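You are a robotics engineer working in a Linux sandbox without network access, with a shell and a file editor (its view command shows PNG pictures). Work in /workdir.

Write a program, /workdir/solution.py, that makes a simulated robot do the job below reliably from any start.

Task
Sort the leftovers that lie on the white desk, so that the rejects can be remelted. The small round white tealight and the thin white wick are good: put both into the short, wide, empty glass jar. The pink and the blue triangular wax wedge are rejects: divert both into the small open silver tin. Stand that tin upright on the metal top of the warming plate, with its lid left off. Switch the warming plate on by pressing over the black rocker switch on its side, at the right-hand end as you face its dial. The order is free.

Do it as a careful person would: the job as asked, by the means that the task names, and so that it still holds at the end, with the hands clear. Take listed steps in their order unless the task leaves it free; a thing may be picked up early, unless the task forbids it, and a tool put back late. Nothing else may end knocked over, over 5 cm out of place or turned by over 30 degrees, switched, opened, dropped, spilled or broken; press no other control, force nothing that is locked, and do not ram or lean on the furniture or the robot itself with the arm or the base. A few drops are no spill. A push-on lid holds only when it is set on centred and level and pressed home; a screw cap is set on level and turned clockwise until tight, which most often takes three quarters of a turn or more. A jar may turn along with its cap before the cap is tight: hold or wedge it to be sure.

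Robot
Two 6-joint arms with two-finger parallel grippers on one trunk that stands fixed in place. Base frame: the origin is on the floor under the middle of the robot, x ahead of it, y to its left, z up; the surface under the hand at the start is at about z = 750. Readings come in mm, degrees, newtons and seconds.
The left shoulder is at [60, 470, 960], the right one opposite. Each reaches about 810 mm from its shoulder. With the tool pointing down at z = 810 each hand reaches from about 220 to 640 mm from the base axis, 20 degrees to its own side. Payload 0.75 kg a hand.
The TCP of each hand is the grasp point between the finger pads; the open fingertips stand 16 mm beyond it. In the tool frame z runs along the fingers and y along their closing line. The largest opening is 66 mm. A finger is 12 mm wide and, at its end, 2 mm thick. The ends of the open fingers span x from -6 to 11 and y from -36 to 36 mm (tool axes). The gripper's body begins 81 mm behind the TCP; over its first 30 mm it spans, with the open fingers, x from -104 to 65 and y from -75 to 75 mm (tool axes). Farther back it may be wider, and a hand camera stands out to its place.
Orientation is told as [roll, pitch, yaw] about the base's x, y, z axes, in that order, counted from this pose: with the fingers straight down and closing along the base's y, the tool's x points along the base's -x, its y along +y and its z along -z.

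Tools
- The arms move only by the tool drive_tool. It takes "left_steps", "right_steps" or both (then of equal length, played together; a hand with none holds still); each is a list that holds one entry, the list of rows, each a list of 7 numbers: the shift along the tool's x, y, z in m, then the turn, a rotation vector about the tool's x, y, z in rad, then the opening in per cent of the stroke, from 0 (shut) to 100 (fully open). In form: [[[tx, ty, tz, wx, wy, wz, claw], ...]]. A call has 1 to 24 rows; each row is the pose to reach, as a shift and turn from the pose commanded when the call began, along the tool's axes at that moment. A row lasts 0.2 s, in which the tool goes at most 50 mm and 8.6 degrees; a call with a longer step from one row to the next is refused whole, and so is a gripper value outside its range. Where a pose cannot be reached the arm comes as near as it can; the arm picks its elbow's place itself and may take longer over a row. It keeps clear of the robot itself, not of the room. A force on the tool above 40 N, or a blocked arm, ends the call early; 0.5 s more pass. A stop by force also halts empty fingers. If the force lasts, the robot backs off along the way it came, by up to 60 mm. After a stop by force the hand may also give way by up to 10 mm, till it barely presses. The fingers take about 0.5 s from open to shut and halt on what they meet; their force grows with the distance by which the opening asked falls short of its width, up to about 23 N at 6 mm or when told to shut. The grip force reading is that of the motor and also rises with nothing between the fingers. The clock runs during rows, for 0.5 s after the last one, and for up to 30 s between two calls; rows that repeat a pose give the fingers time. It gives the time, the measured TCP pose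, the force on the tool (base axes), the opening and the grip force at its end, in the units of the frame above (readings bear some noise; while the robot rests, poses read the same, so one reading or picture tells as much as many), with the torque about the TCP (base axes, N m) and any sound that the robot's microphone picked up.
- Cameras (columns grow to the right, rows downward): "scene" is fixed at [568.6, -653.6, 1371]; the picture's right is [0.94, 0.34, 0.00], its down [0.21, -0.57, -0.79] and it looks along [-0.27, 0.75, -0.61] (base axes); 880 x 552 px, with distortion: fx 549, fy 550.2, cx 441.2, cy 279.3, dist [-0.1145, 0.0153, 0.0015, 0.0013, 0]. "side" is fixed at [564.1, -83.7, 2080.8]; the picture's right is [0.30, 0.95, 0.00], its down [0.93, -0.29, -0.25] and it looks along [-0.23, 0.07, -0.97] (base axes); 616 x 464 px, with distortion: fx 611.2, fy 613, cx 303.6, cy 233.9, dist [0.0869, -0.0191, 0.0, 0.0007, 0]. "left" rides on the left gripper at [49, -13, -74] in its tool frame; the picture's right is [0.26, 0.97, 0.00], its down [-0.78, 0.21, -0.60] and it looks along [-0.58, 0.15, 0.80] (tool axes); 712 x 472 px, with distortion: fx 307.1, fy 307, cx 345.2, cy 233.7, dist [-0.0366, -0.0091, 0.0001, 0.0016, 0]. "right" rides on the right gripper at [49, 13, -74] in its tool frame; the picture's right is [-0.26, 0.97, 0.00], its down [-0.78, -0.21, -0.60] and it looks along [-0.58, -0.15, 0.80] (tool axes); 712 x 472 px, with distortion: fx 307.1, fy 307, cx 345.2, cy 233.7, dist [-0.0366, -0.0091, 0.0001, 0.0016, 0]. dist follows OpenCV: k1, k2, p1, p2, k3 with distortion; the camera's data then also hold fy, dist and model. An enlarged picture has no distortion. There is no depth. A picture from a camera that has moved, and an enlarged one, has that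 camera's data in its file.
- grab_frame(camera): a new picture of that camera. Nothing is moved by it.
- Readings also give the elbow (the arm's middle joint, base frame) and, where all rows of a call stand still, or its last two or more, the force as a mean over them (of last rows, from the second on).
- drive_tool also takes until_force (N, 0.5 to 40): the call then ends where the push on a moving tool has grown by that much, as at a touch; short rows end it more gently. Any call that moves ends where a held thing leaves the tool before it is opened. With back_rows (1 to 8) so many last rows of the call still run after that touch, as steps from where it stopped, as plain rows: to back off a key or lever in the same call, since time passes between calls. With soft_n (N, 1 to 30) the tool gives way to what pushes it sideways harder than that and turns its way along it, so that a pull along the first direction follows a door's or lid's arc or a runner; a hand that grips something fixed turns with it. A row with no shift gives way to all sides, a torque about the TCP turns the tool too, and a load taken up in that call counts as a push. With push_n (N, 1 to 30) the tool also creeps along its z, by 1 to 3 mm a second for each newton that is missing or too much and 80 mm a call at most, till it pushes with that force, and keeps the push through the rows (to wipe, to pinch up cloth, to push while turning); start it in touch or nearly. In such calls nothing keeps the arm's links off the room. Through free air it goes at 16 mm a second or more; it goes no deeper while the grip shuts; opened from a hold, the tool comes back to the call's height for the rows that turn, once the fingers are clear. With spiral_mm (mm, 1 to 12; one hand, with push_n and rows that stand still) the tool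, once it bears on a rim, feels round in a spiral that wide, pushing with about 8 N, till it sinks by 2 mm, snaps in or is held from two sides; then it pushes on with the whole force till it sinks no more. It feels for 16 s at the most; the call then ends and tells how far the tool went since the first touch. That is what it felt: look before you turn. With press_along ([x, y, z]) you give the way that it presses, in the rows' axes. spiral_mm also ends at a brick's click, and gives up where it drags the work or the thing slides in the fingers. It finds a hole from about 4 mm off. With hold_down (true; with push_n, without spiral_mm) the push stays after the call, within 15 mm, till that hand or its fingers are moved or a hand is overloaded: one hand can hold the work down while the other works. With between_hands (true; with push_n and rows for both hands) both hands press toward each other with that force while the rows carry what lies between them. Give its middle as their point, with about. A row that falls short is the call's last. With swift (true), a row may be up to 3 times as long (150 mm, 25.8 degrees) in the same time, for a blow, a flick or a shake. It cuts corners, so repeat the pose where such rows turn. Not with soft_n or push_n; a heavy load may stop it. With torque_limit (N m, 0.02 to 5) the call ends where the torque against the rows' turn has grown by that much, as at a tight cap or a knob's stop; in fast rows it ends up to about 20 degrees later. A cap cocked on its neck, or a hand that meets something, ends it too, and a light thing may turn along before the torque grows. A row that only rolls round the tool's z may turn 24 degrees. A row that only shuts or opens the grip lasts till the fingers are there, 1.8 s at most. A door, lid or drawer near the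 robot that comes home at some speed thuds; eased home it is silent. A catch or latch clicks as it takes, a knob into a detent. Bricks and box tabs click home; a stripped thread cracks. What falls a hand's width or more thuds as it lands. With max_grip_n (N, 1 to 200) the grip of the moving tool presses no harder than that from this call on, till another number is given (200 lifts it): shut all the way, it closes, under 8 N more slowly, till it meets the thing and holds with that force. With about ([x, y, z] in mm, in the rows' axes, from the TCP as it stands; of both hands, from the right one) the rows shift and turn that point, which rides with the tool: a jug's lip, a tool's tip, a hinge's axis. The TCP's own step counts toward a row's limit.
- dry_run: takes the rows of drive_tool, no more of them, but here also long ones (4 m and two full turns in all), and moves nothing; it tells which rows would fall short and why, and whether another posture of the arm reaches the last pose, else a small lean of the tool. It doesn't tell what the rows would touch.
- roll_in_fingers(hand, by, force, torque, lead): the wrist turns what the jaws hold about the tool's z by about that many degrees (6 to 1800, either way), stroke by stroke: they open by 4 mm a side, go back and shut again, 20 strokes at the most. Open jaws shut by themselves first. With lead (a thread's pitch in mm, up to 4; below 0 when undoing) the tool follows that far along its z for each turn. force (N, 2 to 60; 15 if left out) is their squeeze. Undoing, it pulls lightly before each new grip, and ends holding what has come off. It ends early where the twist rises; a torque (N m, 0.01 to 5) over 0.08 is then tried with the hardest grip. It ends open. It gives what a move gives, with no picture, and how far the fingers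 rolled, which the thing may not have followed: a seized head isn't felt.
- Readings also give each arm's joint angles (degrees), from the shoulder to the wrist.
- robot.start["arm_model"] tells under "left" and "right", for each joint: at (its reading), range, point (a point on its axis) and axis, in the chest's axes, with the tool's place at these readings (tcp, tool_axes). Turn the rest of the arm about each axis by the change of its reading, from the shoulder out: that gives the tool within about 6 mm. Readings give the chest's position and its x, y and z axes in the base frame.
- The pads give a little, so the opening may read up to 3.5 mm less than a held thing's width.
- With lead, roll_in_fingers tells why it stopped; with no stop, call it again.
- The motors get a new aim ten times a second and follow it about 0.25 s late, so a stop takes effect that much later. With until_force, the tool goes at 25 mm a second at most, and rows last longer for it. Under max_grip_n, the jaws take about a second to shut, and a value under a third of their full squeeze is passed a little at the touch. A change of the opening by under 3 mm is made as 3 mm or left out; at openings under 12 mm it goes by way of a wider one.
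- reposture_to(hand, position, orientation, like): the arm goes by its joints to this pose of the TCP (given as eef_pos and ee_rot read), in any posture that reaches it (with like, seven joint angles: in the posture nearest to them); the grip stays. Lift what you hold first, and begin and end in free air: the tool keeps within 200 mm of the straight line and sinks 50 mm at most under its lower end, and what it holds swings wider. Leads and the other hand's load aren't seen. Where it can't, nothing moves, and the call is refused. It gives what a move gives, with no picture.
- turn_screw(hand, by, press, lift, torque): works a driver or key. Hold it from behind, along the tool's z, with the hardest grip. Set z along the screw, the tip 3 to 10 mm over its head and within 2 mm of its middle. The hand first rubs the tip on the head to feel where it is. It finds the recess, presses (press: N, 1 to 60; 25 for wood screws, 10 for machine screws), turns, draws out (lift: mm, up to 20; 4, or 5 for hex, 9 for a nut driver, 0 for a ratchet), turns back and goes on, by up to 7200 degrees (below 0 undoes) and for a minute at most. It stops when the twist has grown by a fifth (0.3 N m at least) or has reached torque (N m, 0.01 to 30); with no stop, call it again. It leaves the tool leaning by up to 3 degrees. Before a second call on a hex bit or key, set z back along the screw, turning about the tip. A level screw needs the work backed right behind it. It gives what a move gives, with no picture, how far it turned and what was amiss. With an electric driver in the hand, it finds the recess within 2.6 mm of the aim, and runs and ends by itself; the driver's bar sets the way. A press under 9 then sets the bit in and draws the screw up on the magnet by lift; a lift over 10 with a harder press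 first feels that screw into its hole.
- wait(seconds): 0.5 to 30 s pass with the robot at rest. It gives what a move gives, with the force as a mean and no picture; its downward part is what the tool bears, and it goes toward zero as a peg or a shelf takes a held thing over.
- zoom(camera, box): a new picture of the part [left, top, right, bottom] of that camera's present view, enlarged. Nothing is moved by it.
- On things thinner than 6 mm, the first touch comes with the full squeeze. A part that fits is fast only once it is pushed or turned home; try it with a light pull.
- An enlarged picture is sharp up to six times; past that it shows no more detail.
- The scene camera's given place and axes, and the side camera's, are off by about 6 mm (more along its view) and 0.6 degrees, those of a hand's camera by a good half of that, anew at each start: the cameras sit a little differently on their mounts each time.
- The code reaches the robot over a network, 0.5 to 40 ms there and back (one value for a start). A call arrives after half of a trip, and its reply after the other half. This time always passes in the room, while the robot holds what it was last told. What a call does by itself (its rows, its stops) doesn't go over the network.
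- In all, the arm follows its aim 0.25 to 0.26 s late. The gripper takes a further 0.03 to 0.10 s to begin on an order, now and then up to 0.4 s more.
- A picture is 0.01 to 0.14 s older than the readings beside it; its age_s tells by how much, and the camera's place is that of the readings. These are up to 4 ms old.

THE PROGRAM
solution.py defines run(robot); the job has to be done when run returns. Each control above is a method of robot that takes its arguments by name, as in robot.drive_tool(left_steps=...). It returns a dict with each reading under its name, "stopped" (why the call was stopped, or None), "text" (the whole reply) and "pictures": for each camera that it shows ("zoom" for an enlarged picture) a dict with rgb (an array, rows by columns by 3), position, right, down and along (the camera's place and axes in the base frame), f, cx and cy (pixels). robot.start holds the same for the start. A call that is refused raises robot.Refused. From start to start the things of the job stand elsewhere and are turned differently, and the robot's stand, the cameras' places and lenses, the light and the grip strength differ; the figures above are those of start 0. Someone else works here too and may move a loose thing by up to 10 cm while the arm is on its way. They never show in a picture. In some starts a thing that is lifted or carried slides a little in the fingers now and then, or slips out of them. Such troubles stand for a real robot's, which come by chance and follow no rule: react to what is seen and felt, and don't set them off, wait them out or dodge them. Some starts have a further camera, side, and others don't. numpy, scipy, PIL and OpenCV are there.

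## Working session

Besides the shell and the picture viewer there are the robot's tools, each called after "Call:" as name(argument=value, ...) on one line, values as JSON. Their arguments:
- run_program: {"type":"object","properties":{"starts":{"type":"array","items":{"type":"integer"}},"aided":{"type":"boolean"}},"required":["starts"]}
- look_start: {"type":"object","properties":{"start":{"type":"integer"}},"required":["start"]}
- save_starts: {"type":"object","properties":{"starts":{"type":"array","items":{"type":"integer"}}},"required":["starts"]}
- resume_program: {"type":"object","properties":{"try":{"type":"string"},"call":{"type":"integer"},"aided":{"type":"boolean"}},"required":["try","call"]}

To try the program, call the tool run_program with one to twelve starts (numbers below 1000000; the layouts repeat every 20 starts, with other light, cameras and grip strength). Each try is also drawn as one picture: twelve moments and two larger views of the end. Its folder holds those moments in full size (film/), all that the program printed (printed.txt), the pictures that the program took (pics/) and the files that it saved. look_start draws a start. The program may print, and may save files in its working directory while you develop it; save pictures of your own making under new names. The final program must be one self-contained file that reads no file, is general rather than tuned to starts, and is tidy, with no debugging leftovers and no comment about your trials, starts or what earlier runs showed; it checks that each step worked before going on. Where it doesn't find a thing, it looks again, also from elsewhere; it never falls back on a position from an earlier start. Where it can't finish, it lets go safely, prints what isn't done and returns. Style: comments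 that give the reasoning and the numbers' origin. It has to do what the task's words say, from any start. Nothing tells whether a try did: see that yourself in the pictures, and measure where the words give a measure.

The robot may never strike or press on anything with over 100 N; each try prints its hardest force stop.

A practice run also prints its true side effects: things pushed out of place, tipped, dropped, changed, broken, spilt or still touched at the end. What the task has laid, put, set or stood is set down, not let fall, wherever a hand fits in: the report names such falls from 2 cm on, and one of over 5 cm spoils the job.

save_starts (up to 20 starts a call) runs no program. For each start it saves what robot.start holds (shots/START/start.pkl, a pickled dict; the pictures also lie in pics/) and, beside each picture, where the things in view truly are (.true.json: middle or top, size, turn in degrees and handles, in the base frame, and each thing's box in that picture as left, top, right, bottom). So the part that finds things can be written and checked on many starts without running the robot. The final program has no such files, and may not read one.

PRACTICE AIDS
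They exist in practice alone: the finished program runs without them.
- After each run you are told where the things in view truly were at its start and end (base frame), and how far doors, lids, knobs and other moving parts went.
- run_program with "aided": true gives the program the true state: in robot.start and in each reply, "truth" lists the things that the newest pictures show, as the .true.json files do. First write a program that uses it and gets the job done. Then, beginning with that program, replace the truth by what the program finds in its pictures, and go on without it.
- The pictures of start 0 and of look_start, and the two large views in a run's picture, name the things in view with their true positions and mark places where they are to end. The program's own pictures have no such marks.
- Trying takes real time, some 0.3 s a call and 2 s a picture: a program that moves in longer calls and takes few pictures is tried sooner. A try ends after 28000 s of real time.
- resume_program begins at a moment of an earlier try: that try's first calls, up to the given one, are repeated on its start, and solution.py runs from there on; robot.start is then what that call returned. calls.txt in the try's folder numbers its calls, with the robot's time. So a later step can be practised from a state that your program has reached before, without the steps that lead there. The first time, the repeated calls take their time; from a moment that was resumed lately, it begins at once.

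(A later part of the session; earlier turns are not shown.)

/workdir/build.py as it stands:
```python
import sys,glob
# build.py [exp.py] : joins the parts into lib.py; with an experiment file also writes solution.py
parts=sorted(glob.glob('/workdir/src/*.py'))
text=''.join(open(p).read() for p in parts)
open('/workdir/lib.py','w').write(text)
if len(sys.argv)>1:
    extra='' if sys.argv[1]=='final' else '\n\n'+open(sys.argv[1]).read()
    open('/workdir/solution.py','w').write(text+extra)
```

```bash
cd /workdir; cat runs/017_start5/trace.txt runs/017_start6/trace.txt
```

```text
   71 survey 58 jar[ 288. -156.] e[-0.2  2. ] tin[270. 122.] e[-1.1  1.7] lid[ 549. -319.] e[-0.6  1.2] teal[ 500. -175.] e[-0.8  3. ] pink[337.  -9.]-96° e[-0.6  1.8]0° blue[287. 224.]-168° e[-2.7  1.4]-1° wick[434. -89.]-17° e[-2.2  2.4]1°
   71 plan 58 tealight right lean 0 w 38 56 tilt 0 None
   95  spot 60 True teal[ 501. -175.] e[-0.3  3.3]
   97  spot 62 True teal[ 501. -175.] e[-0.4  3.3]
  104  picked 67 36.3
  104  hold 36.3 [ 3.6  0.  27.3] 120
  108  hold 36.3 [ 3.6  0.  27.3] 120
  108  spot 69 True jar[ 288. -156.] e[-0.4  1.5]
  111  spot 72 True jar[ 287. -156.] e[-0.6  1.6]
  113  letgo 73 36.3 lean 0 low 803.7
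  120  spot 78 True jar[ 288. -157.] e[-0.4  1. ]
  120 arrived tealight True [289.0, -161.0, 765.0] 0
  120 plan 78 wick right lean 5 w 2.5 20.5 tilt 0 None
  127  spot 80 True wick[436. -90.]-17° e[-0.3  0.7]1°
  131  spot 82 True wick[435. -91.]-17° e[-0.6  0.3]1°
  141  picked 91 1.3
  141  hold 1.3 [-24.2   0.   19.5] -90
  149  hold 1.3 [-24.2   0.   19.5] -90
  149  spot 94 True jar[ 288. -157.] e[0.1 0.6]
  156  letgo 98 1.3 lean 45 low 792.0
  165  spot 103 True jar[ 287. -157.] e[-0.5  1. ]
  165 arrived wick True [275.0, -160.0, 821.0] 49
  165 plan 103 pink wedge left lean 0 w 39 57 tilt 0 None
  179  spot 106 True pink[337.  -9.]-96° e[-0.6  1.7]0°
  186  spot 111 True pink[338.  -9.]-96° e[-0.5  1.8]0°
  200  picked 123 38.0
  200  hold 38.0 [ 3.8 -0.2 16.6] -90
  209  hold 38.0 [ 3.8 -0.3 16.6] -90
  209  spot 128 True tin[269. 121.] e[-2.2  0.6]
  214  spot 131 True tin[269. 121.] e[-2.3  1. ]
  216  letgo 132 38.0 lean 0 low 794.9
  222  spot 137 True tin[269. 121.] e[-2.   0.9]
  222 arrived pink wedge True [270.0, 121.0, 757.0] 0
  222 plan 137 blue wedge left lean 0 w 39 57 tilt 0 None
  226  spot 139 True blue[288. 224.]-168° e[-2.4  1.1]-1°
  234  spot 145 True blue[287. 224.]-168° e[-3.2  0.9]-1°
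  247  picked 156 38.0
  247  hold 38.0 [ 3.3 -3.  16.6] -93
  253  hold 38.0 [ 2.4 -0.1 16.6] -90
  253  spot 160 True tin[269. 122.] e[-2.1  1.9]
  253  hold 38.0 [ 2.4 -0.3 16.6] -90
  258  hold 38.0 [ 2.1 -0.2 16.6] -93
  258  spot 164 True tin[269. 121.] e[-2.   1.1]
  262  spot 167 True tin[269. 121.] e[-2.1  0.8]
  264  letgo 168 38.0 lean 0 low 794.1
  270  spot 173 True tin[269. 121.] e[-2.1  0.9]
  270 arrived blue wedge True [272.0, 119.0, 763.0] 0
  270 plan 173 tin left lean 0 w 2 20 tilt 0 None
  272  spot 175 True tin[269. 121.] e[-2.   1.1]
  277  spot 179 True tin[269. 121.] e[-1.8  1.2]
  282  picked 183 4.0
  292  letgo 189 4.0 lean 0 low 860.7
  298  spot 193 True tin[534. 161.]^ e[-1.8  3. ]
  298 arrived tin True [536.0, 158.0, 887.0] 0
  310 panel [-0.1 -0.   0.5]
  318   call 208 None ['heard: click']
  332  spot 215 True tin[534. 161.]^ e[-2.1  3.2]
  332 arrived tin True [536.0, 158.0, 887.0] 0
  335 PRINT All done.
   69 survey 58 jar[ 307. -276.] e[3.9 3.2] tin[266. -35.] e[2.2 2.3] lid[ 554. -367.] e[4.4 3.2] teal[ 461. -177.] e[3.6 3.4] pink[356. -68.]171° e[2.1 3.1]1° blue[221.  78.]141° e[2.3 2.2]2° wick[ 281. -124.]-11° e[3.9 3. ]2°
   69 plan 58 tealight right lean 0 w 38 56 tilt 0 None
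   92  spot 60 True teal[ 461. -176.] e[4.1 3.9]
   95  spot 62 True teal[ 462. -177.] e[4.9 3.3]
  103  picked 69 36.5
  103  hold 36.5 [ 3.6  0.  27.3] 120
  107  hold 36.5 [ 3.6  0.  27.3] 120
  107  spot 71 True jar[ 307. -277.] e[4.3 2.5]
  110  spot 75 True jar[ 307. -277.] e[4.3 2. ]
  113  letgo 76 36.5 lean 0 low 804.0
  119  spot 81 True jar[ 307. -277.] e[4.4 2.4]
  119 arrived tealight True [300.0, -282.0, 765.0] 0
  119 plan 81 wick right lean 25 w 2.5 20.5 tilt 0 None
  127  spot 83 True wick[ 284. -125.]-12° e[7.1 1.9]1°
  130  spot 85 True wick[ 284. -125.]-12° e[7.  2.2]1°
  139  picked 92 1.5
  139  hold 1.5 [-20.8   0.   30.3] -90
  148  hold 1.5 [-20.8   0.   30.3] -90
  148  spot 95 True jar[ 307. -276.] e[4.1 2.9]
  155  letgo 98 1.5 lean 45 low 778.0
  162  spot 103 True jar[ 307. -277.] e[4.1 2.3]
  162 arrived wick True [298.0, -279.0, 806.0] 54
  162 plan 103 pink wedge right lean 0 w 39 57 tilt 0 None
  170  spot 105 True pink[356. -68.]171° e[2.2 2.7]1°
  178  spot 111 True pink[356. -69.]171° e[1.8 2.2]1°
  190  picked 120 38.0
  190  hold 38.0 [ 2.8 -0.2 16.6] -90
  196  hold 38.0 [ 3.1 -0.3 16.6] -87
  196  spot 124 True tin[267. -35.] e[3.2 2.4]
  201  spot 126 True tin[267. -35.] e[2.6 1.8]
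  202  letgo 127 38.0 lean 0 low 797.5
  208  spot 132 True tin[267. -35.] e[2.8 2.3]
  208 arrived pink wedge True [263.0, -36.0, 757.0] 0
  208 plan 132 blue wedge left lean 20 w 34.5 52.5 tilt 0 None
  221  spot 136 True blue[222.  79.]138° e[2.6 3.2]-1°
  226  spot 138 True blue[222.  79.]141° e[3.  2.8]2°
  235  picked 144 33.8
  235  hold 33.8 [-5.4  6.4 21.7] 160
  243  hold 33.8 [-5.3  6.8 21.7] 160
  243  spot 149 True tin[266. -34.] e[2.2 3. ]
  248  spot 152 True tin[267. -35.] e[2.5 2.4]
  249  letgo 153 33.8 lean 20 low 796.1
  255  spot 158 True tin[267. -34.] e[2.6 2. ]
  255 arrived blue wedge True [273.0, -37.0, 763.0] 0
  255 plan 158 tin left lean 20 w 2 20 tilt 0 None
  259  spot 160 True tin[266. -34.] e[2.5 2.4]
  261  spot 162 True tin[267. -34.] e[2.6 2.1]
  266  picked 165 3.1
  276  letgo 171 3.4 lean 20 low 862.3
  280  spot 175 True tin[537. 114.]^ e[1.5 5.1]
  280 arrived tin True [536.0, 109.0, 887.0] 0
  292 panel [2.1 0.3 0.5]
  303   call 193 None ['heard: click']
  317  spot 200 True tin[537. 114.]^ e[1.3 5.1]
  317 arrived tin True [536.0, 109.0, 887.0] 0
  320 PRINT All done.
```

View /workdir/runs/017_start5/film.png

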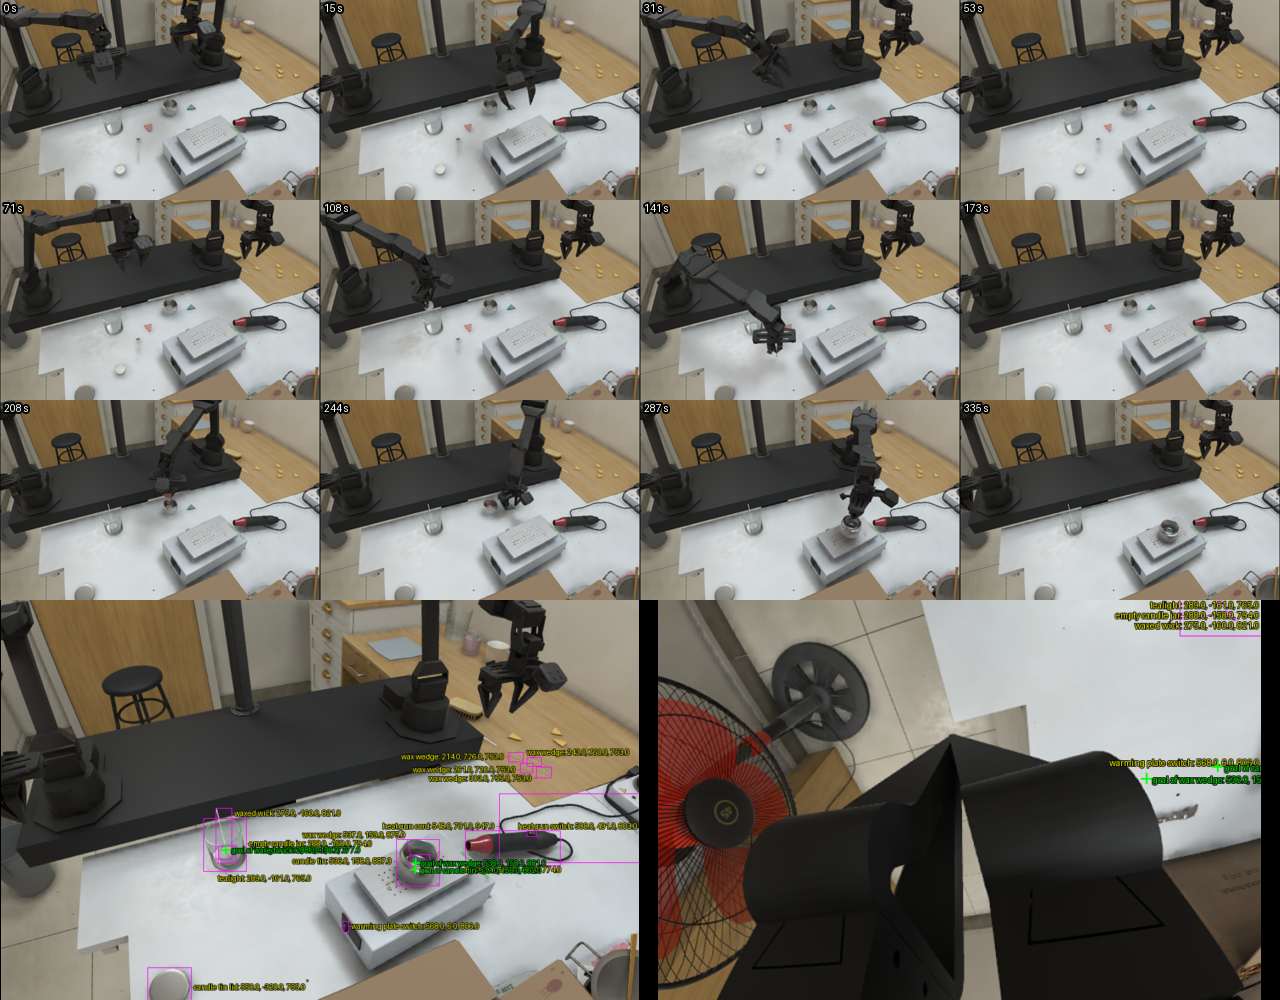

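```bash
cd /workdir && python3 build.py final && wc solution.py
```

```text
 1809 10518 84357 solution.py
```

Call:
run_program(starts=[107])

```text
start 107: the program ran to its end; ended at 333 s after 221 calls; force stops 0; side effects: none; picture: runs/018_start107/film.png
truly, at the start (base frame, mm): tealight middle [467.0, -137.0, 758.0], turned -57.0 degrees; empty candle jar middle [223.0, -192.0, 794.0], turned -90.0 degrees; waxed wick middle [278.0, -126.0, 757.0], turned 79.0 degrees; wax wedge middle [267.0, -13.0, 753.0], turned 173.0 degrees; candle tin middle [306.0, 86.0, 775.0], turned 176.0 degrees; wax wedge middle [350.0, 329.0, 753.0], turned -52.0 degrees; warming plate top [537.0, 159.0, 862.0], turned -82.0 degrees; warming plate switch middle [568.0, 5.0, 806.0], turned to -0.0 degrees (shut 0.0, open 24.0); warming plate dial middle [452.0, 125.0, 795.0], turned to 0.0 degrees (shut 0.0, open 210.0); warming plate middle [541.0, 151.0, 806.0], turned -82.0 degrees; heat gun middle [500.0, 452.0, 774.0], turned -103.0 degrees; heat gun switch middle [508.0, 490.0, 803.0], turned to -0.0 degrees (shut 0.0, open 24.0)
truly, at the end (base frame, mm): tealight middle [221.0, -178.0, 765.0], turned -72.0 degrees; empty candle jar middle [221.0, -194.0, 794.0], turned -91.0 degrees; waxed wick middle [223.0, -208.0, 821.0], turned -86.0 degrees; wax wedge middle [538.0, 160.0, 869.0], turned 59.0 degrees; candle tin middle [537.0, 159.0, 887.0], turned 114.0 degrees; wax wedge middle [537.0, 159.0, 875.0], turned -120.0 degrees; warming plate top [537.0, 159.0, 862.0], turned -82.0 degrees; warming plate switch middle [568.0, 5.0, 806.0], turned to 24.0 degrees (shut 0.0, open 24.0); heat gun switch middle [508.0, 490.0,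 803.0], turned to -0.0 degrees (shut 0.0, open 24.0); heat gun middle [500.0, 452.0, 774.0], turned -103.0 degrees; heat gun cord middle [548.0, 701.0, 947.0]; wax wedge middle [261.0, 720.0, 753.0], turned 50.0 degrees; candle tin lid middle [550.0, -320.0, 755.0], turned -90.0 degrees; wax wedge middle [214.0, 726.0, 753.0], turned -75.0 degrees; wax wedge middle [303.0, 755.0, 753.0], turned -80.0 degrees; wax wedge middle [243.0, 760.0, 753.0], turned 110.0 degrees
truly, parts that move: warming plate switch turns from 0 (shut) to 24 (open) degrees: -0 at the start, -0 to 24 on the way, 24 at the end; warming plate dial turns from 0 (shut) to 210 (open) degrees: 0 at the start, 0 to 0 on the way, 0 at the end; heat gun switch turns from 0 (shut) to 24 (open) degrees: -0 at the start, -0 to -0 on the way, -0 at the end; front box flap turns from 0 (shut) to 200 (open) degrees: 181.1 at the start, 181.1 to 181.1 on the way, 181.1 at the end; tare key slides from 0 (shut) to 2 (open) mm: -0 at the start, -0 to -0 on the way, -0 at the end; left box flap turns from 0 (shut) to 200 (open) degrees: 158.1 at the start, 158.1 to 158.1 on the way, 158.1 at the end
All done.
```

```bash
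cd /workdir && cp solution.py sol_v1.py && python3 build.py e_spy.py
```

```text
(no output)
```

Call:
run_program(starts=[29,30,31,32,34,35,36,37,39], aided=true)

```text
start 29: the program ran to its end; ended at 341 s after 212 calls; force stops 0; side effects: none; picture: runs/019_start29/film.png
truly, at the start (base frame, mm): tealight middle [447.0, -151.0, 758.0], turned 101.0 degrees; empty candle jar middle [355.0, -305.0, 794.0], turned -117.0 degrees; waxed wick middle [234.0, -85.0, 758.0], turned 87.0 degrees; wax wedge middle [316.0, -33.0, 753.0], turned 126.0 degrees; candle tin middle [239.0, 56.0, 775.0], turned -107.0 degrees; wax wedge middle [299.0, 189.0, 753.0], turned 30.0 degrees; warming plate top [487.0, 159.0, 862.0], turned -82.0 degrees; warming plate switch middle [518.0, 5.0, 806.0], turned to -0.0 degrees (shut 0.0, open 24.0); warming plate dial middle [402.0, 125.0, 795.0], turned to 0.0 degrees (shut 0.0, open 210.0); warming plate middle [491.0, 151.0, 806.0], turned -82.0 degrees; candle tin lid middle [500.0, -320.0, 755.0], turned -90.0 degrees
truly, at the end (base frame, mm): tealight middle [352.0, -308.0, 765.0], turned 86.0 degrees; empty candle jar middle [355.0, -305.0, 794.0], turned -117.0 degrees; waxed wick middle [351.0, -308.0, 806.0], turned -151.0 degrees; wax wedge middle [488.0, 157.0, 869.0], turned 60.0 degrees; candle tin middle [487.0, 159.0, 887.0], turned -76.0 degrees; wax wedge middle [486.0, 160.0, 875.0], turned 166.0 degrees; warming plate top [487.0, 159.0, 862.0], turned -82.0 degrees; warming plate switch middle [518.0, 5.0, 806.0], turned to 24.0 degrees (shut 0.0, open 24.0); heat gun switch middle [458.0, 490.0, 803.0], turned to -0.0 degrees (shut 0.0, open 24.0); heat gun middle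 [450.0, 452.0, 774.0], turned -103.0 degrees; heat gun cord middle [498.0, 701.0, 947.0]; candle tin lid middle [500.0, -320.0, 755.0], turned -90.0 degrees; wax wedge middle [211.0, 720.0, 753.0], turned 50.0 degrees; wax wedge middle [253.0, 755.0, 753.0], turned -80.0 degrees; wax wedge middle [164.0, 726.0, 753.0], turned -75.0 degrees; warming plate middle [491.0, 151.0, 806.0], turned -82.0 degrees
truly, parts that move: warming plate switch turns from 0 (shut) to 24 (open) degrees: -0 at the start, -0 to 24 on the way, 24 at the end; warming plate dial turns from 0 (shut) to 210 (open) degrees: 0 at the start, 0 to 0 on the way, 0 at the end; heat gun switch turns from 0 (shut) to 24 (open) degrees: -0 at the start, -0 to -0 on the way, -0 at the end; front box flap turns from 0 (shut) to 200 (open) degrees: 181.1 at the start, 181.1 to 181.1 on the way, 181.1 at the end; left box flap turns from 0 (shut) to 200 (open) degrees: 158.1 at the start, 158.1 to 158.1 on the way, 158.1 at the end; tare key slides from 0 (shut) to 2 (open) mm: -0 at the start, -0 to -0 on the way, -0 at the end
All done.

start 30: the program ran to its end; ended at 335 s after 216 calls; force stops 0; side effects: none; picture: runs/019_start30/film.png
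truly, at the start (base frame, mm): tealight middle [471.0, -302.0, 758.0], turned 128.0 degrees; empty candle jar middle [306.0, -314.0, 794.0], turned -98.0 degrees; waxed wick middle [361.0, 29.0, 758.0], turned 179.0 degrees; wax wedge middle [248.0, 84.0, 753.0], turned -152.0 degrees; candle tin middle [372.0, 94.0, 775.0], turned -107.0 degrees; wax wedge middle [379.0, 183.0, 753.0], turned -90.0 degrees; warming plate top [537.0, 159.0, 862.0], turned -82.0 degrees; warming plate switch middle [568.0, 5.0, 806.0], turned to -0.0 degrees (shut 0.0, open 24.0); warming plate dial middle [452.0, 125.0, 795.0], turned to 0.0 degrees (shut 0.0, open 210.0); warming plate middle [541.0, 151.0, 806.0], turned -82.0 degrees; candle tin lid middle [550.0, -320.0, 755.0], turned -90.0 degrees; waxy wick holder middle [680.0, -150.0, 754.0], turned -90.0 degrees; heat gun middle [500.0, 452.0, 774.0], turned -103.0 degrees
truly, at the end (base frame, mm): tealight middle [319.0, -307.0, 765.0], turned 143.0 degrees; empty candle jar middle [306.0, -314.0, 794.0], turned -98.0 degrees; waxed wick middle [293.0, -322.0, 821.0], turned -151.0 degrees; wax wedge middle [535.0, 160.0, 869.0], turned -20.0 degrees; candle tin middle [536.0, 160.0, 887.0], turned -83.0 degrees; wax wedge middle [533.0, 161.0, 875.0], turned -18.0 degrees; warming plate top [537.0, 159.0, 862.0], turned -82.0 degrees; warming plate switch middle [568.0, 5.0, 806.0], turned to 24.0 degrees (shut 0.0, open 24.0); heat gun switch middle [508.0, 490.0, 803.0], turned to -0.0 degrees (shut 0.0, open 24.0); heat gun middle [500.0, 452.0, 774.0], turned -103.0 degrees; heat gun cord middle [548.0, 701.0, 947.0]; candle tin lid middle [550.0, -320.0, 755.0], turned -90.0 degrees; wax wedge middle [261.0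, 720.0, 753.0], turned 50.0 degrees; wax wedge middle [214.0, 726.0, 753.0], turned -75.0 degrees; wax wedge middle [303.0, 755.0, 753.0], turned -80.0 degrees; wax wedge middle [243.0, 760.0, 753.0], turned 110.0 degrees
truly, parts that move: warming plate switch turns from 0 (shut) to 24 (open) degrees: -0 at the start, -0 to 24 on the way, 24 at the end; warming plate dial turns from 0 (shut) to 210 (open) degrees: 0 at the start, 0 to 0 on the way, 0 at the end; heat gun switch turns from 0 (shut) to 24 (open) degrees: -0 at the start, -0 to -0 on the way, -0 at the end; front box flap turns from 0 (shut) to 200 (open) degrees: 181.1 at the start, 181.1 to 181.1 on the way, 181.1 at the end; tare key slides from 0 (shut) to 2 (open) mm: -0 at the start, -0 to -0 on the way, -0 at the end; left box flap turns from 0 (shut) to 200 (open) degrees: 158.1 at the start, 158.1 to 158.1 on the way, 158.1 at the end
All done.

start 31: the program ran to its end; ended at 350 s after 214 calls; force stops 0; side effects: none; picture: runs/019_start31/film.png
truly, at the start (base frame, mm): tealight middle [573.0, -78.0, 758.0], turned 127.0 degrees; empty candle jar middle [270.0, -110.0, 794.0], turned -173.0 degrees; waxed wick middle [395.0, -79.0, 758.0], turned 175.0 degrees; wax wedge middle [396.0, 123.0, 753.0], turned 152.0 degrees; candle tin middle [238.0, 154.0, 775.0], turned -60.0 degrees; wax wedge middle [266.0, 344.0, 753.0], turned 99.0 degrees; warming plate top [537.0, 209.0, 862.0], turned -82.0 degrees; warming plate switch middle [568.0, 55.0, 806.0], turned to -0.0 degrees (shut 0.0, open 24.0); warming plate dial middle [452.0, 175.0, 795.0], turned to 0.0 degrees (shut 0.0, open 210.0); warming plate middle [541.0, 201.0, 806.0], turned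 -82.0 degrees
truly, at the end (base frame, mm): tealight middle [274.0, -101.0, 765.0], turned 157.0 degrees; empty candle jar middle [270.0, -110.0, 794.0], turned -173.0 degrees; waxed wick middle [272.0, -114.0, 805.0], turned -37.0 degrees; wax wedge middle [539.0, 210.0, 869.0], turned -164.0 degrees; candle tin middle [538.0, 210.0, 887.0], turned -3.0 degrees; wax wedge middle [538.0, 209.0, 875.0], turned -167.0 degrees; warming plate top [537.0, 209.0, 862.0], turned -82.0 degrees; warming plate switch middle [568.0, 55.0, 806.0], turned to 24.0 degrees (shut 0.0, open 24.0); heat gun switch middle [508.0, 540.0, 803.0], turned to -0.0 degrees (shut 0.0, open 24.0); heat gun middle [500.0, 502.0, 774.0], turned -103.0 degrees; heat gun cord middle [549.0, 751.0, 947.0]; warming plate dial middle [452.0, 175.0, 795.0], turned to 0.0 degrees (shut 0.0, open 210.0); warming plate middle [541.0, 201.0, 806.0], turned -82.0 degrees; candle tin lid middle [550.0, -270.0, 755.0], turned -90.0 degrees; wax wedge middle [261.0, 770.0, 753.0], turned 50.0 degrees; wax wedge middle [214.0, 776.0, 753.0], turned -75.0 degrees
truly, parts that move: warming plate switch turns from 0 (shut) to 24 (open) degrees: -0 at the start, -0 to 24 on the way, 24 at the end; warming plate dial turns from 0 (shut) to 210 (open) degrees: 0 at the start, 0 to 0 on the way, 0 at the end; heat gun switch turns from 0 (shut) to 24 (open) degrees: -0 at the start, -0 to -0 on the way, -0 at the end; front box flap turns from 0 (shut) to 200 (open) degrees: 181.1 at the start, 181.1 to 181.1 on the way, 181.1 at the end; tare key slides from 0 (shut) to 2 (open) mm: -0 at the start, -0 to -0 on the way, -0 at the end; left box flap turns from 0 (shut) to 200 (open) degrees: 158.1 at the start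, 158.1 to 158.1 on the way, 158.1 at the end; fan rotor turns from 0 (shut) to 360 (open) degrees: 0 at the start, 0 to 0 on the way, 0 at the end
All done.

start 32: the program ran to its end; ended at 556 s after 360 calls; force stops 0; side effects: none; picture: runs/019_start32/film.png
truly, at the start (base frame, mm): tealight middle [601.0, -264.0, 758.0], turned -136.0 degrees; empty candle jar middle [286.0, -265.0, 794.0], turned 97.0 degrees; waxed wick middle [361.0, -176.0, 758.0], turned 14.0 degrees; wax wedge middle [318.0, 59.0, 753.0], turned 178.0 degrees; candle tin middle [415.0, 17.0, 775.0], turned -133.0 degrees; wax wedge middle [355.0, 159.0, 753.0], turned 50.0 degrees; warming plate top [587.0, 109.0, 862.0], turned -82.0 degrees; warming plate switch middle [618.0, -44.0, 806.0], turned to -0.0 degrees (shut 0.0, open 24.0); warming plate dial middle [502.0, 75.0, 795.0], turned to 0.0 degrees (shut 0.0, open 210.0); fan rotor middle [473.0, -960.0, 824.0], turned to 0.0 degrees (shut 0.0, open 360.0); warming plate middle [591.0, 101.0, 806.0], turned -82.0 degrees; fan head middle [474.0, -971.0, 824.0], turned to -0.0 degrees (shut 0.0, open 25.0); fan dial middle [474.0, -1116.0, 890.0], turned to 0.0 degrees (shut 0.0, open 120.0); heat gun middle [550.0, 402.0, 774.0], turned -103.0 degrees
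truly, at the end (base frame, mm): tealight middle [308.0, -263.0, 765.0], turned -124.0 degrees; empty candle jar middle [294.0, -263.0, 794.0], turned 97.0 degrees; waxed wick middle [285.0, -270.0, 819.0], turned -161.0 degrees; wax wedge middle [582.0, 107.0, 869.0], turned 158.0 degrees; candle tin middle [581.0, 105.0, 887.0], turned -109.0 degrees; wax wedge middle [583.0, 107.0, 875.0], turned 159.0 degrees; warming plate top [587.0, 109.0, 862.0], turned -82.0 degrees; warming plate switch middle [618.0, -44.0, 806.0], turned to 0.4 degrees (shut 0.0, open 24.0); heat gun switch middle [558.0, 441.0, 803.0], turned to -0.0 degrees (shut 0.0, open 24.0); heat gun cord middle [598.0, 651.0, 947.0]; heat gun middle [550.0, 402.0, 774.0], turned -103.0 degrees; wax wedge middle [311.0, 670.0, 753.0], turned 50.0 degrees; wax wedge middle [264.0, 676.0, 753.0], turned -75.0 degrees; wax wedge middle [353.0, 705.0, 753.0], turned -80.0 degrees; wax wedge middle [293.0, 710.0, 753.0], turned 110.0 degrees; wax wedge middle [240.0, 715.0, 753.0], turned 160.0 degrees
truly, parts that move: warming plate switch turns from 0 (shut) to 24 (open) degrees: -0 at the start, -0 to 0.8 on the way, 0.4 at the end; warming plate dial turns from 0 (shut) to 210 (open) degrees: 0 at the start, 0 to 0 on the way, 0 at the end; fan rotor turns from 0 (shut) to 360 (open) degrees: 0 at the start, 0 to 0 on the way, 0 at the end; fan head turns from 0 (shut) to 25 (open) degrees: -0 at the start, -0 to -0 on the way, -0 at the end; fan dial turns from 0 (shut) to 120 (open) degrees: 0 at the start, 0 to 0 on the way, 0 at the end; heat gun switch turns from 0 (shut) to 24 (open) degrees: -0 at the start, -0 to -0 on the way, -0 at the end; front box flap turns from 0 (shut) to 200 (open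) degrees: 181.1 at the start, 181.1 to 181.1 on the way, 181.1 at the end; tare key slides from 0 (shut) to 2 (open) mm: -0 at the start, -0 to -0 on the way, -0 at the end
switch: the POWER lamp is not lit
switch: the POWER lamp is not lit
switch: the POWER lamp is not lit
switch: the POWER lamp is not lit
switch: the POWER lamp is not lit
switch: the POWER lamp is not lit
switch: the POWER lamp is not lit
switch: the POWER lamp is not lit
switch: the POWER lamp is not lit
Not done: switch

start 34: the program ran to its end; ended at 358 s after 221 calls; force stops 0; side effects: none; picture: runs/019_start34/film.png
truly, at the start (base frame, mm): tealight middle [451.0, -30.0, 758.0], turned -72.0 degrees; empty candle jar middle [267.0, -174.0, 794.0], turned 157.0 degrees; waxed wick middle [249.0, -56.0, 758.0], turned 66.0 degrees; wax wedge middle [400.0, 59.0, 753.0], turned 12.0 degrees; candle tin middle [306.0, 165.0, 775.0], turned 111.0 degrees; wax wedge middle [379.0, 343.0, 753.0], turned -131.0 degrees; warming plate top [537.0, 209.0, 862.0], turned -82.0 degrees; warming plate switch middle [568.0, 55.0, 806.0], turned to -0.0 degrees (shut 0.0, open 24.0); warming plate middle [541.0, 201.0, 806.0], turned -82.0 degrees; warming plate dial middle [452.0, 175.0, 795.0], turned to 0.0 degrees (shut 0.0, open 210.0); heat gun middle [500.0, 502.0, 774.0], turned -103.0 degrees; heat gun switch middle [508.0, 540.0, 803.0], turned to -0.0 degrees (shut 0.0, open 24.0); candle tin lid middle [550.0, -270.0, 755.0], turned -90.0 degrees; waxy wick holder middle [680.0, -100.0, 754.0], turned -90.0 degrees; front box flap middle [771.0, 31.0, 974.0], turned to 181.1 degrees (shut 0.0, open 200.0); heat gun cord middle [549.0, 751.0, 947.0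]
truly, at the end (base frame, mm): tealight middle [269.0, -158.0, 765.0], turned -58.0 degrees; empty candle jar middle [266.0, -174.0, 794.0], turned 157.0 degrees; waxed wick middle [268.0, -185.0, 820.0], turned -89.0 degrees; wax wedge middle [541.0, 207.0, 869.0], turned -34.0 degrees; candle tin middle [539.0, 208.0, 887.0], turned 120.0 degrees; wax wedge middle [538.0, 210.0, 875.0], turned 146.0 degrees; warming plate top [537.0, 209.0, 862.0], turned -82.0 degrees; warming plate switch middle [568.0, 55.0, 806.0], turned to 24.0 degrees (shut 0.0, open 24.0); heat gun switch middle [508.0, 540.0, 803.0], turned to -0.0 degrees (shut 0.0, open 24.0); heat gun middle [500.0, 502.0, 774.0], turned -103.0 degrees; heat gun cord middle [549.0, 751.0, 947.0]; warming plate dial middle [452.0, 175.0, 795.0], turned to 0.0 degrees (shut 0.0, open 210.0); candle tin lid middle [550.0, -270.0, 755.0], turned -90.0 degrees; warming plate middle [541.0, 201.0, 806.0], turned -82.0 degrees; wax wedge middle [261.0, 770.0, 753.0], turned 50.0 degrees; wax wedge middle [214.0, 776.0, 753.0], turned -75.0 degrees
truly, parts that move: warming plate switch turns from 0 (shut) to 24 (open) degrees: -0 at the start, -0 to 24 on the way, 24 at the end; warming plate dial turns from 0 (shut) to 210 (open) degrees: 0 at the start, 0 to 0 on the way, 0 at the end; heat gun switch turns from 0 (shut) to 24 (open) degrees: -0 at the start, -0 to -0 on the way, -0 at the end; front box flap turns from 0 (shut) to 200 (open) degrees: 181.1 at the start, 181.1 to 181.1 on the way, 181.1 at the end; tare key slides from 0 (shut) to 2 (open) mm: -0 at the start, -0 to -0 on the way, -0 at the end; left box flap turns from 0 (shut) to 200 (open) degrees: 158.1 at the start, 158.1 to 158.1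 on the way, 158.1 at the end; fan rotor turns from 0 (shut) to 360 (open) degrees: 0 at the start, 0 to 0 on the way, 0 at the end
All done.

start 35: the program ran to its end; ended at 403 s after 248 calls; force stops 0; side effects: none; picture: runs/019_start35/film.png
truly, at the start (base frame, mm): tealight middle [517.0, -116.0, 758.0], turned -120.0 degrees; empty candle jar middle [331.0, -170.0, 794.0], turned 17.0 degrees; waxed wick middle [315.0, -87.0, 758.0], turned -171.0 degrees; wax wedge middle [401.0, 6.0, 753.0], turned -69.0 degrees; candle tin middle [320.0, 90.0, 775.0], turned -168.0 degrees; wax wedge middle [240.0, 165.0, 753.0], turned -19.0 degrees; warming plate top [537.0, 159.0, 862.0], turned -82.0 degrees; warming plate switch middle [568.0, 6.0, 806.0], turned to -0.0 degrees (shut 0.0, open 24.0); warming plate dial middle [452.0, 125.0, 795.0], turned to 0.0 degrees (shut 0.0, open 210.0); warming plate middle [541.0, 151.0, 806.0], turned -82.0 degrees; candle tin lid middle [550.0, -320.0, 755.0], turned -90.0 degrees; heat gun middle [500.0, 452.0, 774.0], turned -103.0 degrees; waxy wick holder middle [680.0, -150.0, 754.0], turned -90.0 degrees; heat gun switch middle [508.0, 491.0, 803.0], turned to -0.0 degrees (shut 0.0, open 24.0)
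truly, at the end (base frame, mm): tealight middle [344.0, -163.0, 765.0], turned -119.0 degrees; empty candle jar middle [331.0, -170.0, 794.0], turned 17.0 degrees; waxed wick middle [320.0, -165.0, 820.0], turned 165.0 degrees; wax wedge middle [533.0, 171.0, 869.0], turned -6.0 degrees; candle tin middle [537.0, 161.0, 887.0], turned -45.0 degrees; wax wedge middle [537.0, 160.0, 875.0], turned -118.0 degrees; warming plate top [537.0, 159.0, 862.0], turned -82.0 degrees; warming plate switch middle [568.0, 6.0, 806.0], turned to 23.8 degrees (shut 0.0, open 24.0); heat gun switch middle [508.0, 491.0, 803.0], turned to -0.0 degrees (shut 0.0, open 24.0); heat gun middle [500.0, 452.0, 774.0], turned -103.0 degrees; heat gun cord middle [548.0, 701.0, 947.0]; wax wedge middle [261.0, 720.0, 753.0], turned 50.0 degrees; candle tin lid middle [550.0, -320.0, 755.0], turned -90.0 degrees; wax wedge middle [214.0, 726.0, 753.0], turned -75.0 degrees; wax wedge middle [303.0, 755.0, 753.0], turned -80.0 degrees; wax wedge middle [243.0, 760.0, 753.0], turned 110.0 degrees
truly, parts that move: warming plate switch turns from 0 (shut) to 24 (open) degrees: -0 at the start, -0 to 24 on the way, 23.8 at the end; warming plate dial turns from 0 (shut) to 210 (open) degrees: 0 at the start, 0 to 0 on the way, 0 at the end; heat gun switch turns from 0 (shut) to 24 (open) degrees: -0 at the start, -0 to -0 on the way, -0 at the end; front box flap turns from 0 (shut) to 200 (open) degrees: 181.1 at the start, 181.1 to 181.1 on the way, 181.1 at the end; tare key slides from 0 (shut) to 2 (open) mm: -0 at the start, -0 to -0 on the way, -0 at the end; left box flap turns from 0 (shut) to 200 (open) degrees: 158.1 at the start, 158.1 to 158.1 on the way, 158.1 at the end
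wick: the right arm cannot reach [281. -90. 768.]
All done.

start 36: the program ran to its end; ended at 356 s after 229 calls; force stops 0; side effects: none; picture: runs/019_start36/film.png
truly, at the start (base frame, mm): tealight middle [565.0, -99.0, 758.0], turned 5.0 degrees; empty candle jar middle [279.0, -159.0, 794.0], turned 159.0 degrees; waxed wick middle [288.0, 31.0, 758.0], turned 11.0 degrees; wax wedge middle [259.0, 140.0, 753.0], turned 83.0 degrees; candle tin middle [345.0, 162.0, 775.0], turned 49.0 degrees; wax wedge middle [295.0, 379.0, 753.0], turned 159.0 degrees; warming plate top [537.0, 209.0, 862.0], turned -82.0 degrees; warming plate switch middle [568.0, 55.0, 806.0], turned to -0.0 degrees (shut 0.0, open 24.0); warming plate dial middle [452.0, 175.0, 795.0], turned to 0.0 degrees (shut 0.0, open 210.0); warming plate middle [541.0, 201.0, 806.0], turned -82.0 degrees; candle tin lid middle [550.0, -270.0, 755.0], turned -90.0 degrees; heat gun middle [500.0, 502.0, 774.0], turned -103.0 degrees; heat gun switch middle [508.0, 540.0, 803.0], turned to -0.0 degrees (shut 0.0, open 24.0); waxy wick holder middle [680.0, -100.0, 754.0], turned -90.0 degrees; front box flap middle [771.0, 31.0, 974.0], turned to 181.1 degrees (shut 0.0, open 200.0)
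truly, at the end (base frame, mm): tealight middle [279.0, -146.0, 765.0], turned 20.0 degrees; empty candle jar middle [279.0, -159.0, 794.0], turned 159.0 degrees; waxed wick middle [280.0, -172.0, 821.0], turned -87.0 degrees; wax wedge middle [535.0, 216.0, 869.0], turned 81.0 degrees; candle tin middle [538.0, 210.0, 887.0], turned 107.0 degrees; wax wedge middle [537.0, 209.0, 875.0], turned -163.0 degrees; warming plate top [537.0, 209.0, 862.0], turned -82.0 degrees; warming plate switch middle [568.0, 55.0, 806.0], turned to 24.0 degrees (shut 0.0, open 24.0); heat gun switch middle [508.0, 540.0, 803.0], turned to -0.0 degrees (shut 0.0, open 24.0); heat gun middle [500.0, 502.0, 774.0], turned -103.0 degrees; heat gun cord middle [549.0, 751.0, 947.0]; candle tin lid middle [550.0, -270.0, 755.0], turned -90.0 degrees; warming plate dial middle [452.0, 175.0, 795.0], turned to 0.0 degrees (shut 0.0, open 210.0); wax wedge middle [261.0, 770.0, 753.0], turned 50.0 degrees; warming plate middle [541.0, 201.0, 806.0], turned -82.0 degrees; wax wedge middle [214.0, 776.0, 753.0], turned -75.0 degrees
truly, parts that move: warming plate switch turns from 0 (shut) to 24 (open) degrees: -0 at the start, -0 to 24 on the way, 24 at the end; warming plate dial turns from 0 (shut) to 210 (open) degrees: 0 at the start, 0 to 0 on the way, 0 at the end; heat gun switch turns from 0 (shut) to 24 (open) degrees: -0 at the start, -0 to -0 on the way, -0 at the end; front box flap turns from 0 (shut) to 200 (open) degrees: 181.1 at the start, 181.1 to 181.1 on the way, 181.1 at the end; tare key slides from 0 (shut) to 2 (open) mm: -0 at the start, -0 to -0 on the way, -0 at the end; left box flap turns from 0 (shut) to 200 (open) degrees: 158.1 at the start, 158.1 to 158.1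 on the way, 158.1 at the end
All done.

start 37: the program ran to its end; ended at 451 s after 295 calls; force stops 0; side effects: none; picture: runs/019_start37/film.png
truly, at the start (base frame, mm): tealight middle [496.0, -259.0, 758.0], turned -7.0 degrees; empty candle jar middle [426.0, -367.0, 794.0], turned 91.0 degrees; waxed wick middle [381.0, -175.0, 758.0], turned 179.0 degrees; wax wedge middle [362.0, -64.0, 753.0], turned 175.0 degrees; candle tin middle [359.0, 32.0, 775.0], turned 118.0 degrees; wax wedge middle [408.0, 153.0, 753.0], turned 116.0 degrees; warming plate top [587.0, 109.0, 862.0], turned -82.0 degrees; warming plate switch middle [618.0, -45.0, 806.0], turned to -0.0 degrees (shut 0.0, open 24.0); warming plate dial middle [502.0, 75.0, 795.0], turned to 0.0 degrees (shut 0.0, open 210.0); warming plate middle [591.0, 101.0, 806.0], turned -82.0 degrees; heat gun middle [550.0, 402.0, 774.0], turned -103.0 degrees; candle tin lid middle [600.0, -370.0, 755.0], turned -90.0 degrees
truly, at the end (base frame, mm): tealight middle [437.0, -378.0, 765.0], turned -21.0 degrees; empty candle jar middle [426.0, -367.0, 794.0], turned 92.0 degrees; waxed wick middle [417.0, -358.0, 820.0], turned 134.0 degrees; wax wedge middle [591.0, 109.0, 869.0], turned -153.0 degrees; candle tin middle [587.0, 108.0, 887.0], turned 164.0 degrees; wax wedge middle [587.0, 113.0, 875.0], turned 165.0 degrees; warming plate top [587.0, 109.0, 862.0], turned -82.0 degrees; warming plate switch middle [618.0, -45.0, 806.0], turned to 24.0 degrees (shut 0.0, open 24.0); heat gun switch middle [558.0, 440.0, 803.0], turned to -0.0 degrees (shut 0.0, open 24.0); heat gun cord middle [598.0, 651.0, 947.0]; heat gun middle [550.0, 402.0, 774.0],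 turned -103.0 degrees; wax wedge middle [311.0, 670.0, 753.0], turned 50.0 degrees; wax wedge middle [264.0, 676.0, 753.0], turned -75.0 degrees; wax wedge middle [353.0, 705.0, 753.0], turned -80.0 degrees; wax wedge middle [293.0, 710.0, 753.0], turned 110.0 degrees; wax wedge middle [241.0, 715.0, 753.0], turned 160.0 degrees
truly, parts that move: warming plate switch turns from 0 (shut) to 24 (open) degrees: -0 at the start, -0 to 24 on the way, 24 at the end; warming plate dial turns from 0 (shut) to 210 (open) degrees: 0 at the start, 0 to 0 on the way, 0 at the end; heat gun switch turns from 0 (shut) to 24 (open) degrees: -0 at the start, -0 to -0 on the way, -0 at the end; front box flap turns from 0 (shut) to 200 (open) degrees: 181.1 at the start, 181.1 to 181.1 on the way, 181.1 at the end; tare key slides from 0 (shut) to 2 (open) mm: -0 at the start, -0 to -0 on the way, -0 at the end; left box flap turns from 0 (shut) to 200 (open) degrees: 158.1 at the start, 158.1 to 158.1 on the way, 158.1 at the end
blue wedge: the tin was not where the hand looked for it
switch: the POWER lamp is not lit
All done.

start 39: the program ran to its end; ended at 338 s after 211 calls; force stops 0; side effects: none; picture: runs/019_start39/film.png
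truly, at the start (base frame, mm): tealight middle [503.0, -208.0, 758.0], turned -149.0 degrees; empty candle jar middle [232.0, -285.0, 794.0], turned -172.0 degrees; waxed wick middle [407.0, -211.0, 758.0], turned -109.0 degrees; wax wedge middle [223.0, -149.0, 753.0], turned 79.0 degrees; candle tin middle [259.0, 31.0, 775.0], turned -84.0 degrees; wax wedge middle [350.0, 204.0, 753.0], turned -142.0 degrees; warming plate top [537.0, 109.0, 862.0], turned -82.0 degrees; warming plate switch middle [568.0, -44.0, 806.0], turned to -0.0 degrees (shut 0.0, open 24.0); warming plate dial middle [452.0, 75.0, 795.0], turned to 0.0 degrees (shut 0.0, open 210.0); warming plate middle [541.0, 101.0, 806.0], turned -82.0 degrees; heat gun middle [500.0, 402.0, 774.0], turned -103.0 degrees; candle tin lid middle [550.0, -370.0, 755.0], turned -90.0 degrees; front box flap middle [771.0, -69.0, 974.0], turned to 181.1 degrees (shut 0.0, open 200.0)
truly, at the end (base frame, mm): tealight middle [243.0, -274.0, 765.0], turned -149.0 degrees; empty candle jar middle [232.0, -285.0, 794.0], turned -172.0 degrees; waxed wick middle [224.0, -293.0, 820.0], turned -135.0 degrees; wax wedge middle [532.0, 99.0, 869.0], turned -163.0 degrees; candle tin middle [537.0, 104.0, 887.0], turned -17.0 degrees; wax wedge middle [534.0, 106.0, 875.0], turned 2.0 degrees; warming plate top [537.0, 109.0, 862.0], turned -82.0 degrees; warming plate switch middle [568.0, -44.0, 806.0], turned to 24.0 degrees (shut 0.0, open 24.0); heat gun switch middle [508.0, 441.0, 803.0], turned to -0.0 degrees (shut 0.0, open 24.0); heat gun cord middle [548.0, 651.0, 947.0]; heat gun middle [500.0, 402.0, 774.0], turned -103.0 degrees; wax wedge middle [261.0, 670.0, 753.0], turned 50.0 degrees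; candle tin lid middle [550.0, -370.0, 755.0], turned -90.0 degrees; wax wedge middle [303.0, 705.0, 753.0], turned -80.0 degrees; wax wedge middle [214.0, 676.0, 753.0], turned -75.0 degrees; wax wedge middle [243.0, 710.0, 753.0], turned 110.0 degrees
truly, parts that move: warming plate switch turns from 0 (shut) to 24 (open) degrees: -0 at the start, -0 to 24 on the way, 24 at the end; warming plate dial turns from 0 (shut) to 210 (open) degrees: 0 at the start, 0 to 0 on the way, 0 at the end; front box flap turns from 0 (shut) to 200 (open) degrees: 181.1 at the start, 181.1 to 181.1 on the way, 181.1 at the end; heat gun switch turns from 0 (shut) to 24 (open) degrees: -0 at the start, -0 to -0 on the way, -0 at the end; tare key slides from 0 (shut) to 2 (open) mm: -0 at the start, -0 to -0 on the way, -0 at the end; left box flap turns from 0 (shut) to 200 (open) degrees: 158.1 at the start, 158.1 to 158.1 on the way, 158.1 at the end
All done.
```

```bash
cd /workdir; grep -h -E "MOVED|call " runs/019_*/trace.txt | grep -v click; echo; grep -E "panel|click" runs/019_*/trace.txt | cut -c10-; echo; sed -n '/wick right\|wick left/,$p' runs/019_start35/trace.txt | head -14; echo; sed -n '/blue wedge left\|blue wedge right/,$p' runs/019_start37/trace.txt | head -36
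```

```text
  174   MOVED jar [7. 3. 0.] [774, 73]

start29/trace.txt:  314 panel [0.9 0.1 0.8]
start29/trace.txt:  324   call 204 None ['heard: click']
start30/trace.txt:  310 panel [1.3 0.2 1.1]
start30/trace.txt:  318   call 208 None ['heard: click']
start31/trace.txt:  322 panel [-0.7 -0.1  0.4]
start31/trace.txt:  333   call 206 None ['heard: click']
start32/trace.txt:  310 panel [2.9 0.4 0.5]
start32/trace.txt:  336 panel [2.6 0.4 0.8]
start32/trace.txt:  358 panel [2.8 0.4 0.9]
start32/trace.txt:  393 panel [2.6 0.4 0.7]
start32/trace.txt:  420 panel [2.6 0.4 0.8]
start32/trace.txt:  446 panel [2.8 0.4 0.7]
start32/trace.txt:  480 panel [2.6 0.4 0.7]
start32/trace.txt:  506 panel [2.6 0.4 0.8]
start32/trace.txt:  529 panel [2.9 0.4 1. ]
start34/trace.txt:  329 panel [0.8 0.1 0. ]
start34/trace.txt:  340   call 213 None ['heard: click']
start35/trace.txt:  379 panel [1.9 0.3 1.2]
start35/trace.txt:  387   call 240 None ['heard: click']
start36/trace.txt:  330 panel [-1.3 -0.2  0.2]
start36/trace.txt:  339   call 221 None ['heard: click']
start37/trace.txt:  400 panel [0.6 0.1 0.4]
start37/trace.txt:  411   call 270 None ['heard: click']
start37/trace.txt:  426 panel [0.6 0.1 0.3]
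start37/trace.txt:  434   call 287 None ['heard: click']
start39/trace.txt:  315 panel [0.4 0.1 0.4]
start39/trace.txt:  325   call 204 None ['heard: click']

  127 plan 83 wick right lean 15 w 2.5 20.5 tilt 0 None
  133  spot 85 True wick[310. -86.]-172° e[-4.7  0.5]-1°
  140  spot 91 True wick[309. -86.]-172° e[-5.9  0.9]-1°
  148 PRINT wick: the right arm cannot reach [281. -90. 768.]
  148 RECOVER 97 [array([ 332.2,  468.2, 1028.4]), array([282.5, -88.8, 771.8])] [66.0, 20.0]
  174 survey 127 jar[ 329. -169.] e[-1.7  0.9] tin[319.  91.] e[-1.2  0.6] lid[ 548. -318.] e[-2.4  1.7] pink[400.   7.]-69° e[-1.1  0.5]0° blue[239. 166.]-18° e[-1.4  1. ]1° wick[314. -87.]-171° e[-1.   0.3]-0°
  174 plan 127 wick right lean 5 w 2.5 20.5 tilt 0 None
  201  spot 129 True wick[311. -86.]-171° e[-4.4  1.2]0°
  204  spot 131 True wick[313. -86.]-173° e[-1.9  0.9]-2°
  212  picked 137 1.6
  212  hold 1.6 [-36.2   0.   20.5] -90
  217  hold 1.6 [-36.2   0.   20.5] -90
  217  spot 139 True jar[ 328. -168.] e[-3.   2.4]
  225  letgo 143 1.6 lean 45 low 784.1

  215 plan 135 blue wedge left lean 10 w 39 57 tilt 0 None
  222  spot 138 True blue[408. 157.]117° e[-0.1  4.5]1°
  227  spot 140 True blue[408. 158.]117° e[0.1 5.3]1°
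  237  picked 147 37.8
  237  hold 37.8 [ 1.4 -0.2 17.8] -90
  244  hold 37.8 [ 1.5 -0.1 17.8] -90
  244  spot 151 True tin[360.  36.] e[0.6 4.3]
  252  spot 157 True tin[355.  39.] e[-3.9  7.4]
  252  hold 37.8 [ 1.6 -0.2 17.8] -90
  257  hold 37.8 [ 1.5 -0.2 17.8] -90
  257  spot 161 True tin[360.  36.] e[1.5 3.9]
  257  hold 37.8 [ 1.6 -0.2 17.8] -90
  263  hold 37.8 [ 1.5 -0.1 17.8] -90
  263  spot 165 True tin[359.  36.] e[0.2 4. ]
  270  spot 169 True tin[355.  39.] e[-4.1  7.3]
  270  hold 37.8 [ 1.6 -0.2 17.8] -90
  274  hold 37.8 [ 3.4 -0.5 17.5] -90
  274  spot 173 True tin[360.  35.] e[1.5 3.3]
  274  hold 37.8 [ 3.4 -0.5 17.5] -90
  281  hold 37.8 [ 3.3 -0.3 17.5] -90
  281  spot 177 True tin[359.  36.] e[0.4 4.3]
  286  spot 180 True tin[355.  39.] e[-3.7  7.2]
  286 PRINT blue wedge: the tin was not where the hand looked for it
  286 RECOVER 180 [array([361. ,  33.6, 829.7]), array([ 325.8, -472.8, 1030.3])] [37.8, 66.0]
  304  letgo 195 37.8 lean 11 low 747.4
  310 plan 199 blue wedge left lean 10 w 39 57 tilt 0 None
  312  spot 201 True blue[269. -63.]90° e[2.8 4.8]0°
  318  spot 204 True blue[271. -62.]90° e[4.8 5.7]0°
  334  picked 217 38.1
  334  hold 38.1 [-2.1 -0.2 18.5] -90
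  340  hold 38.1 [-1.9 -0.4 18.4] -90
  340  spot 221 True tin[360.  35.] e[0.9 2.7]
  340  hold 38.1 [-1.9 -0.3 18.4] -90
  347  hold 38.1 [-1.9 -0.4 18.4] -90
  347  spot 225 True tin[359.  36.] e[0.4 3.6]
  356  spot 231 True tin[360.  36.] e[1.3 3.6]
```

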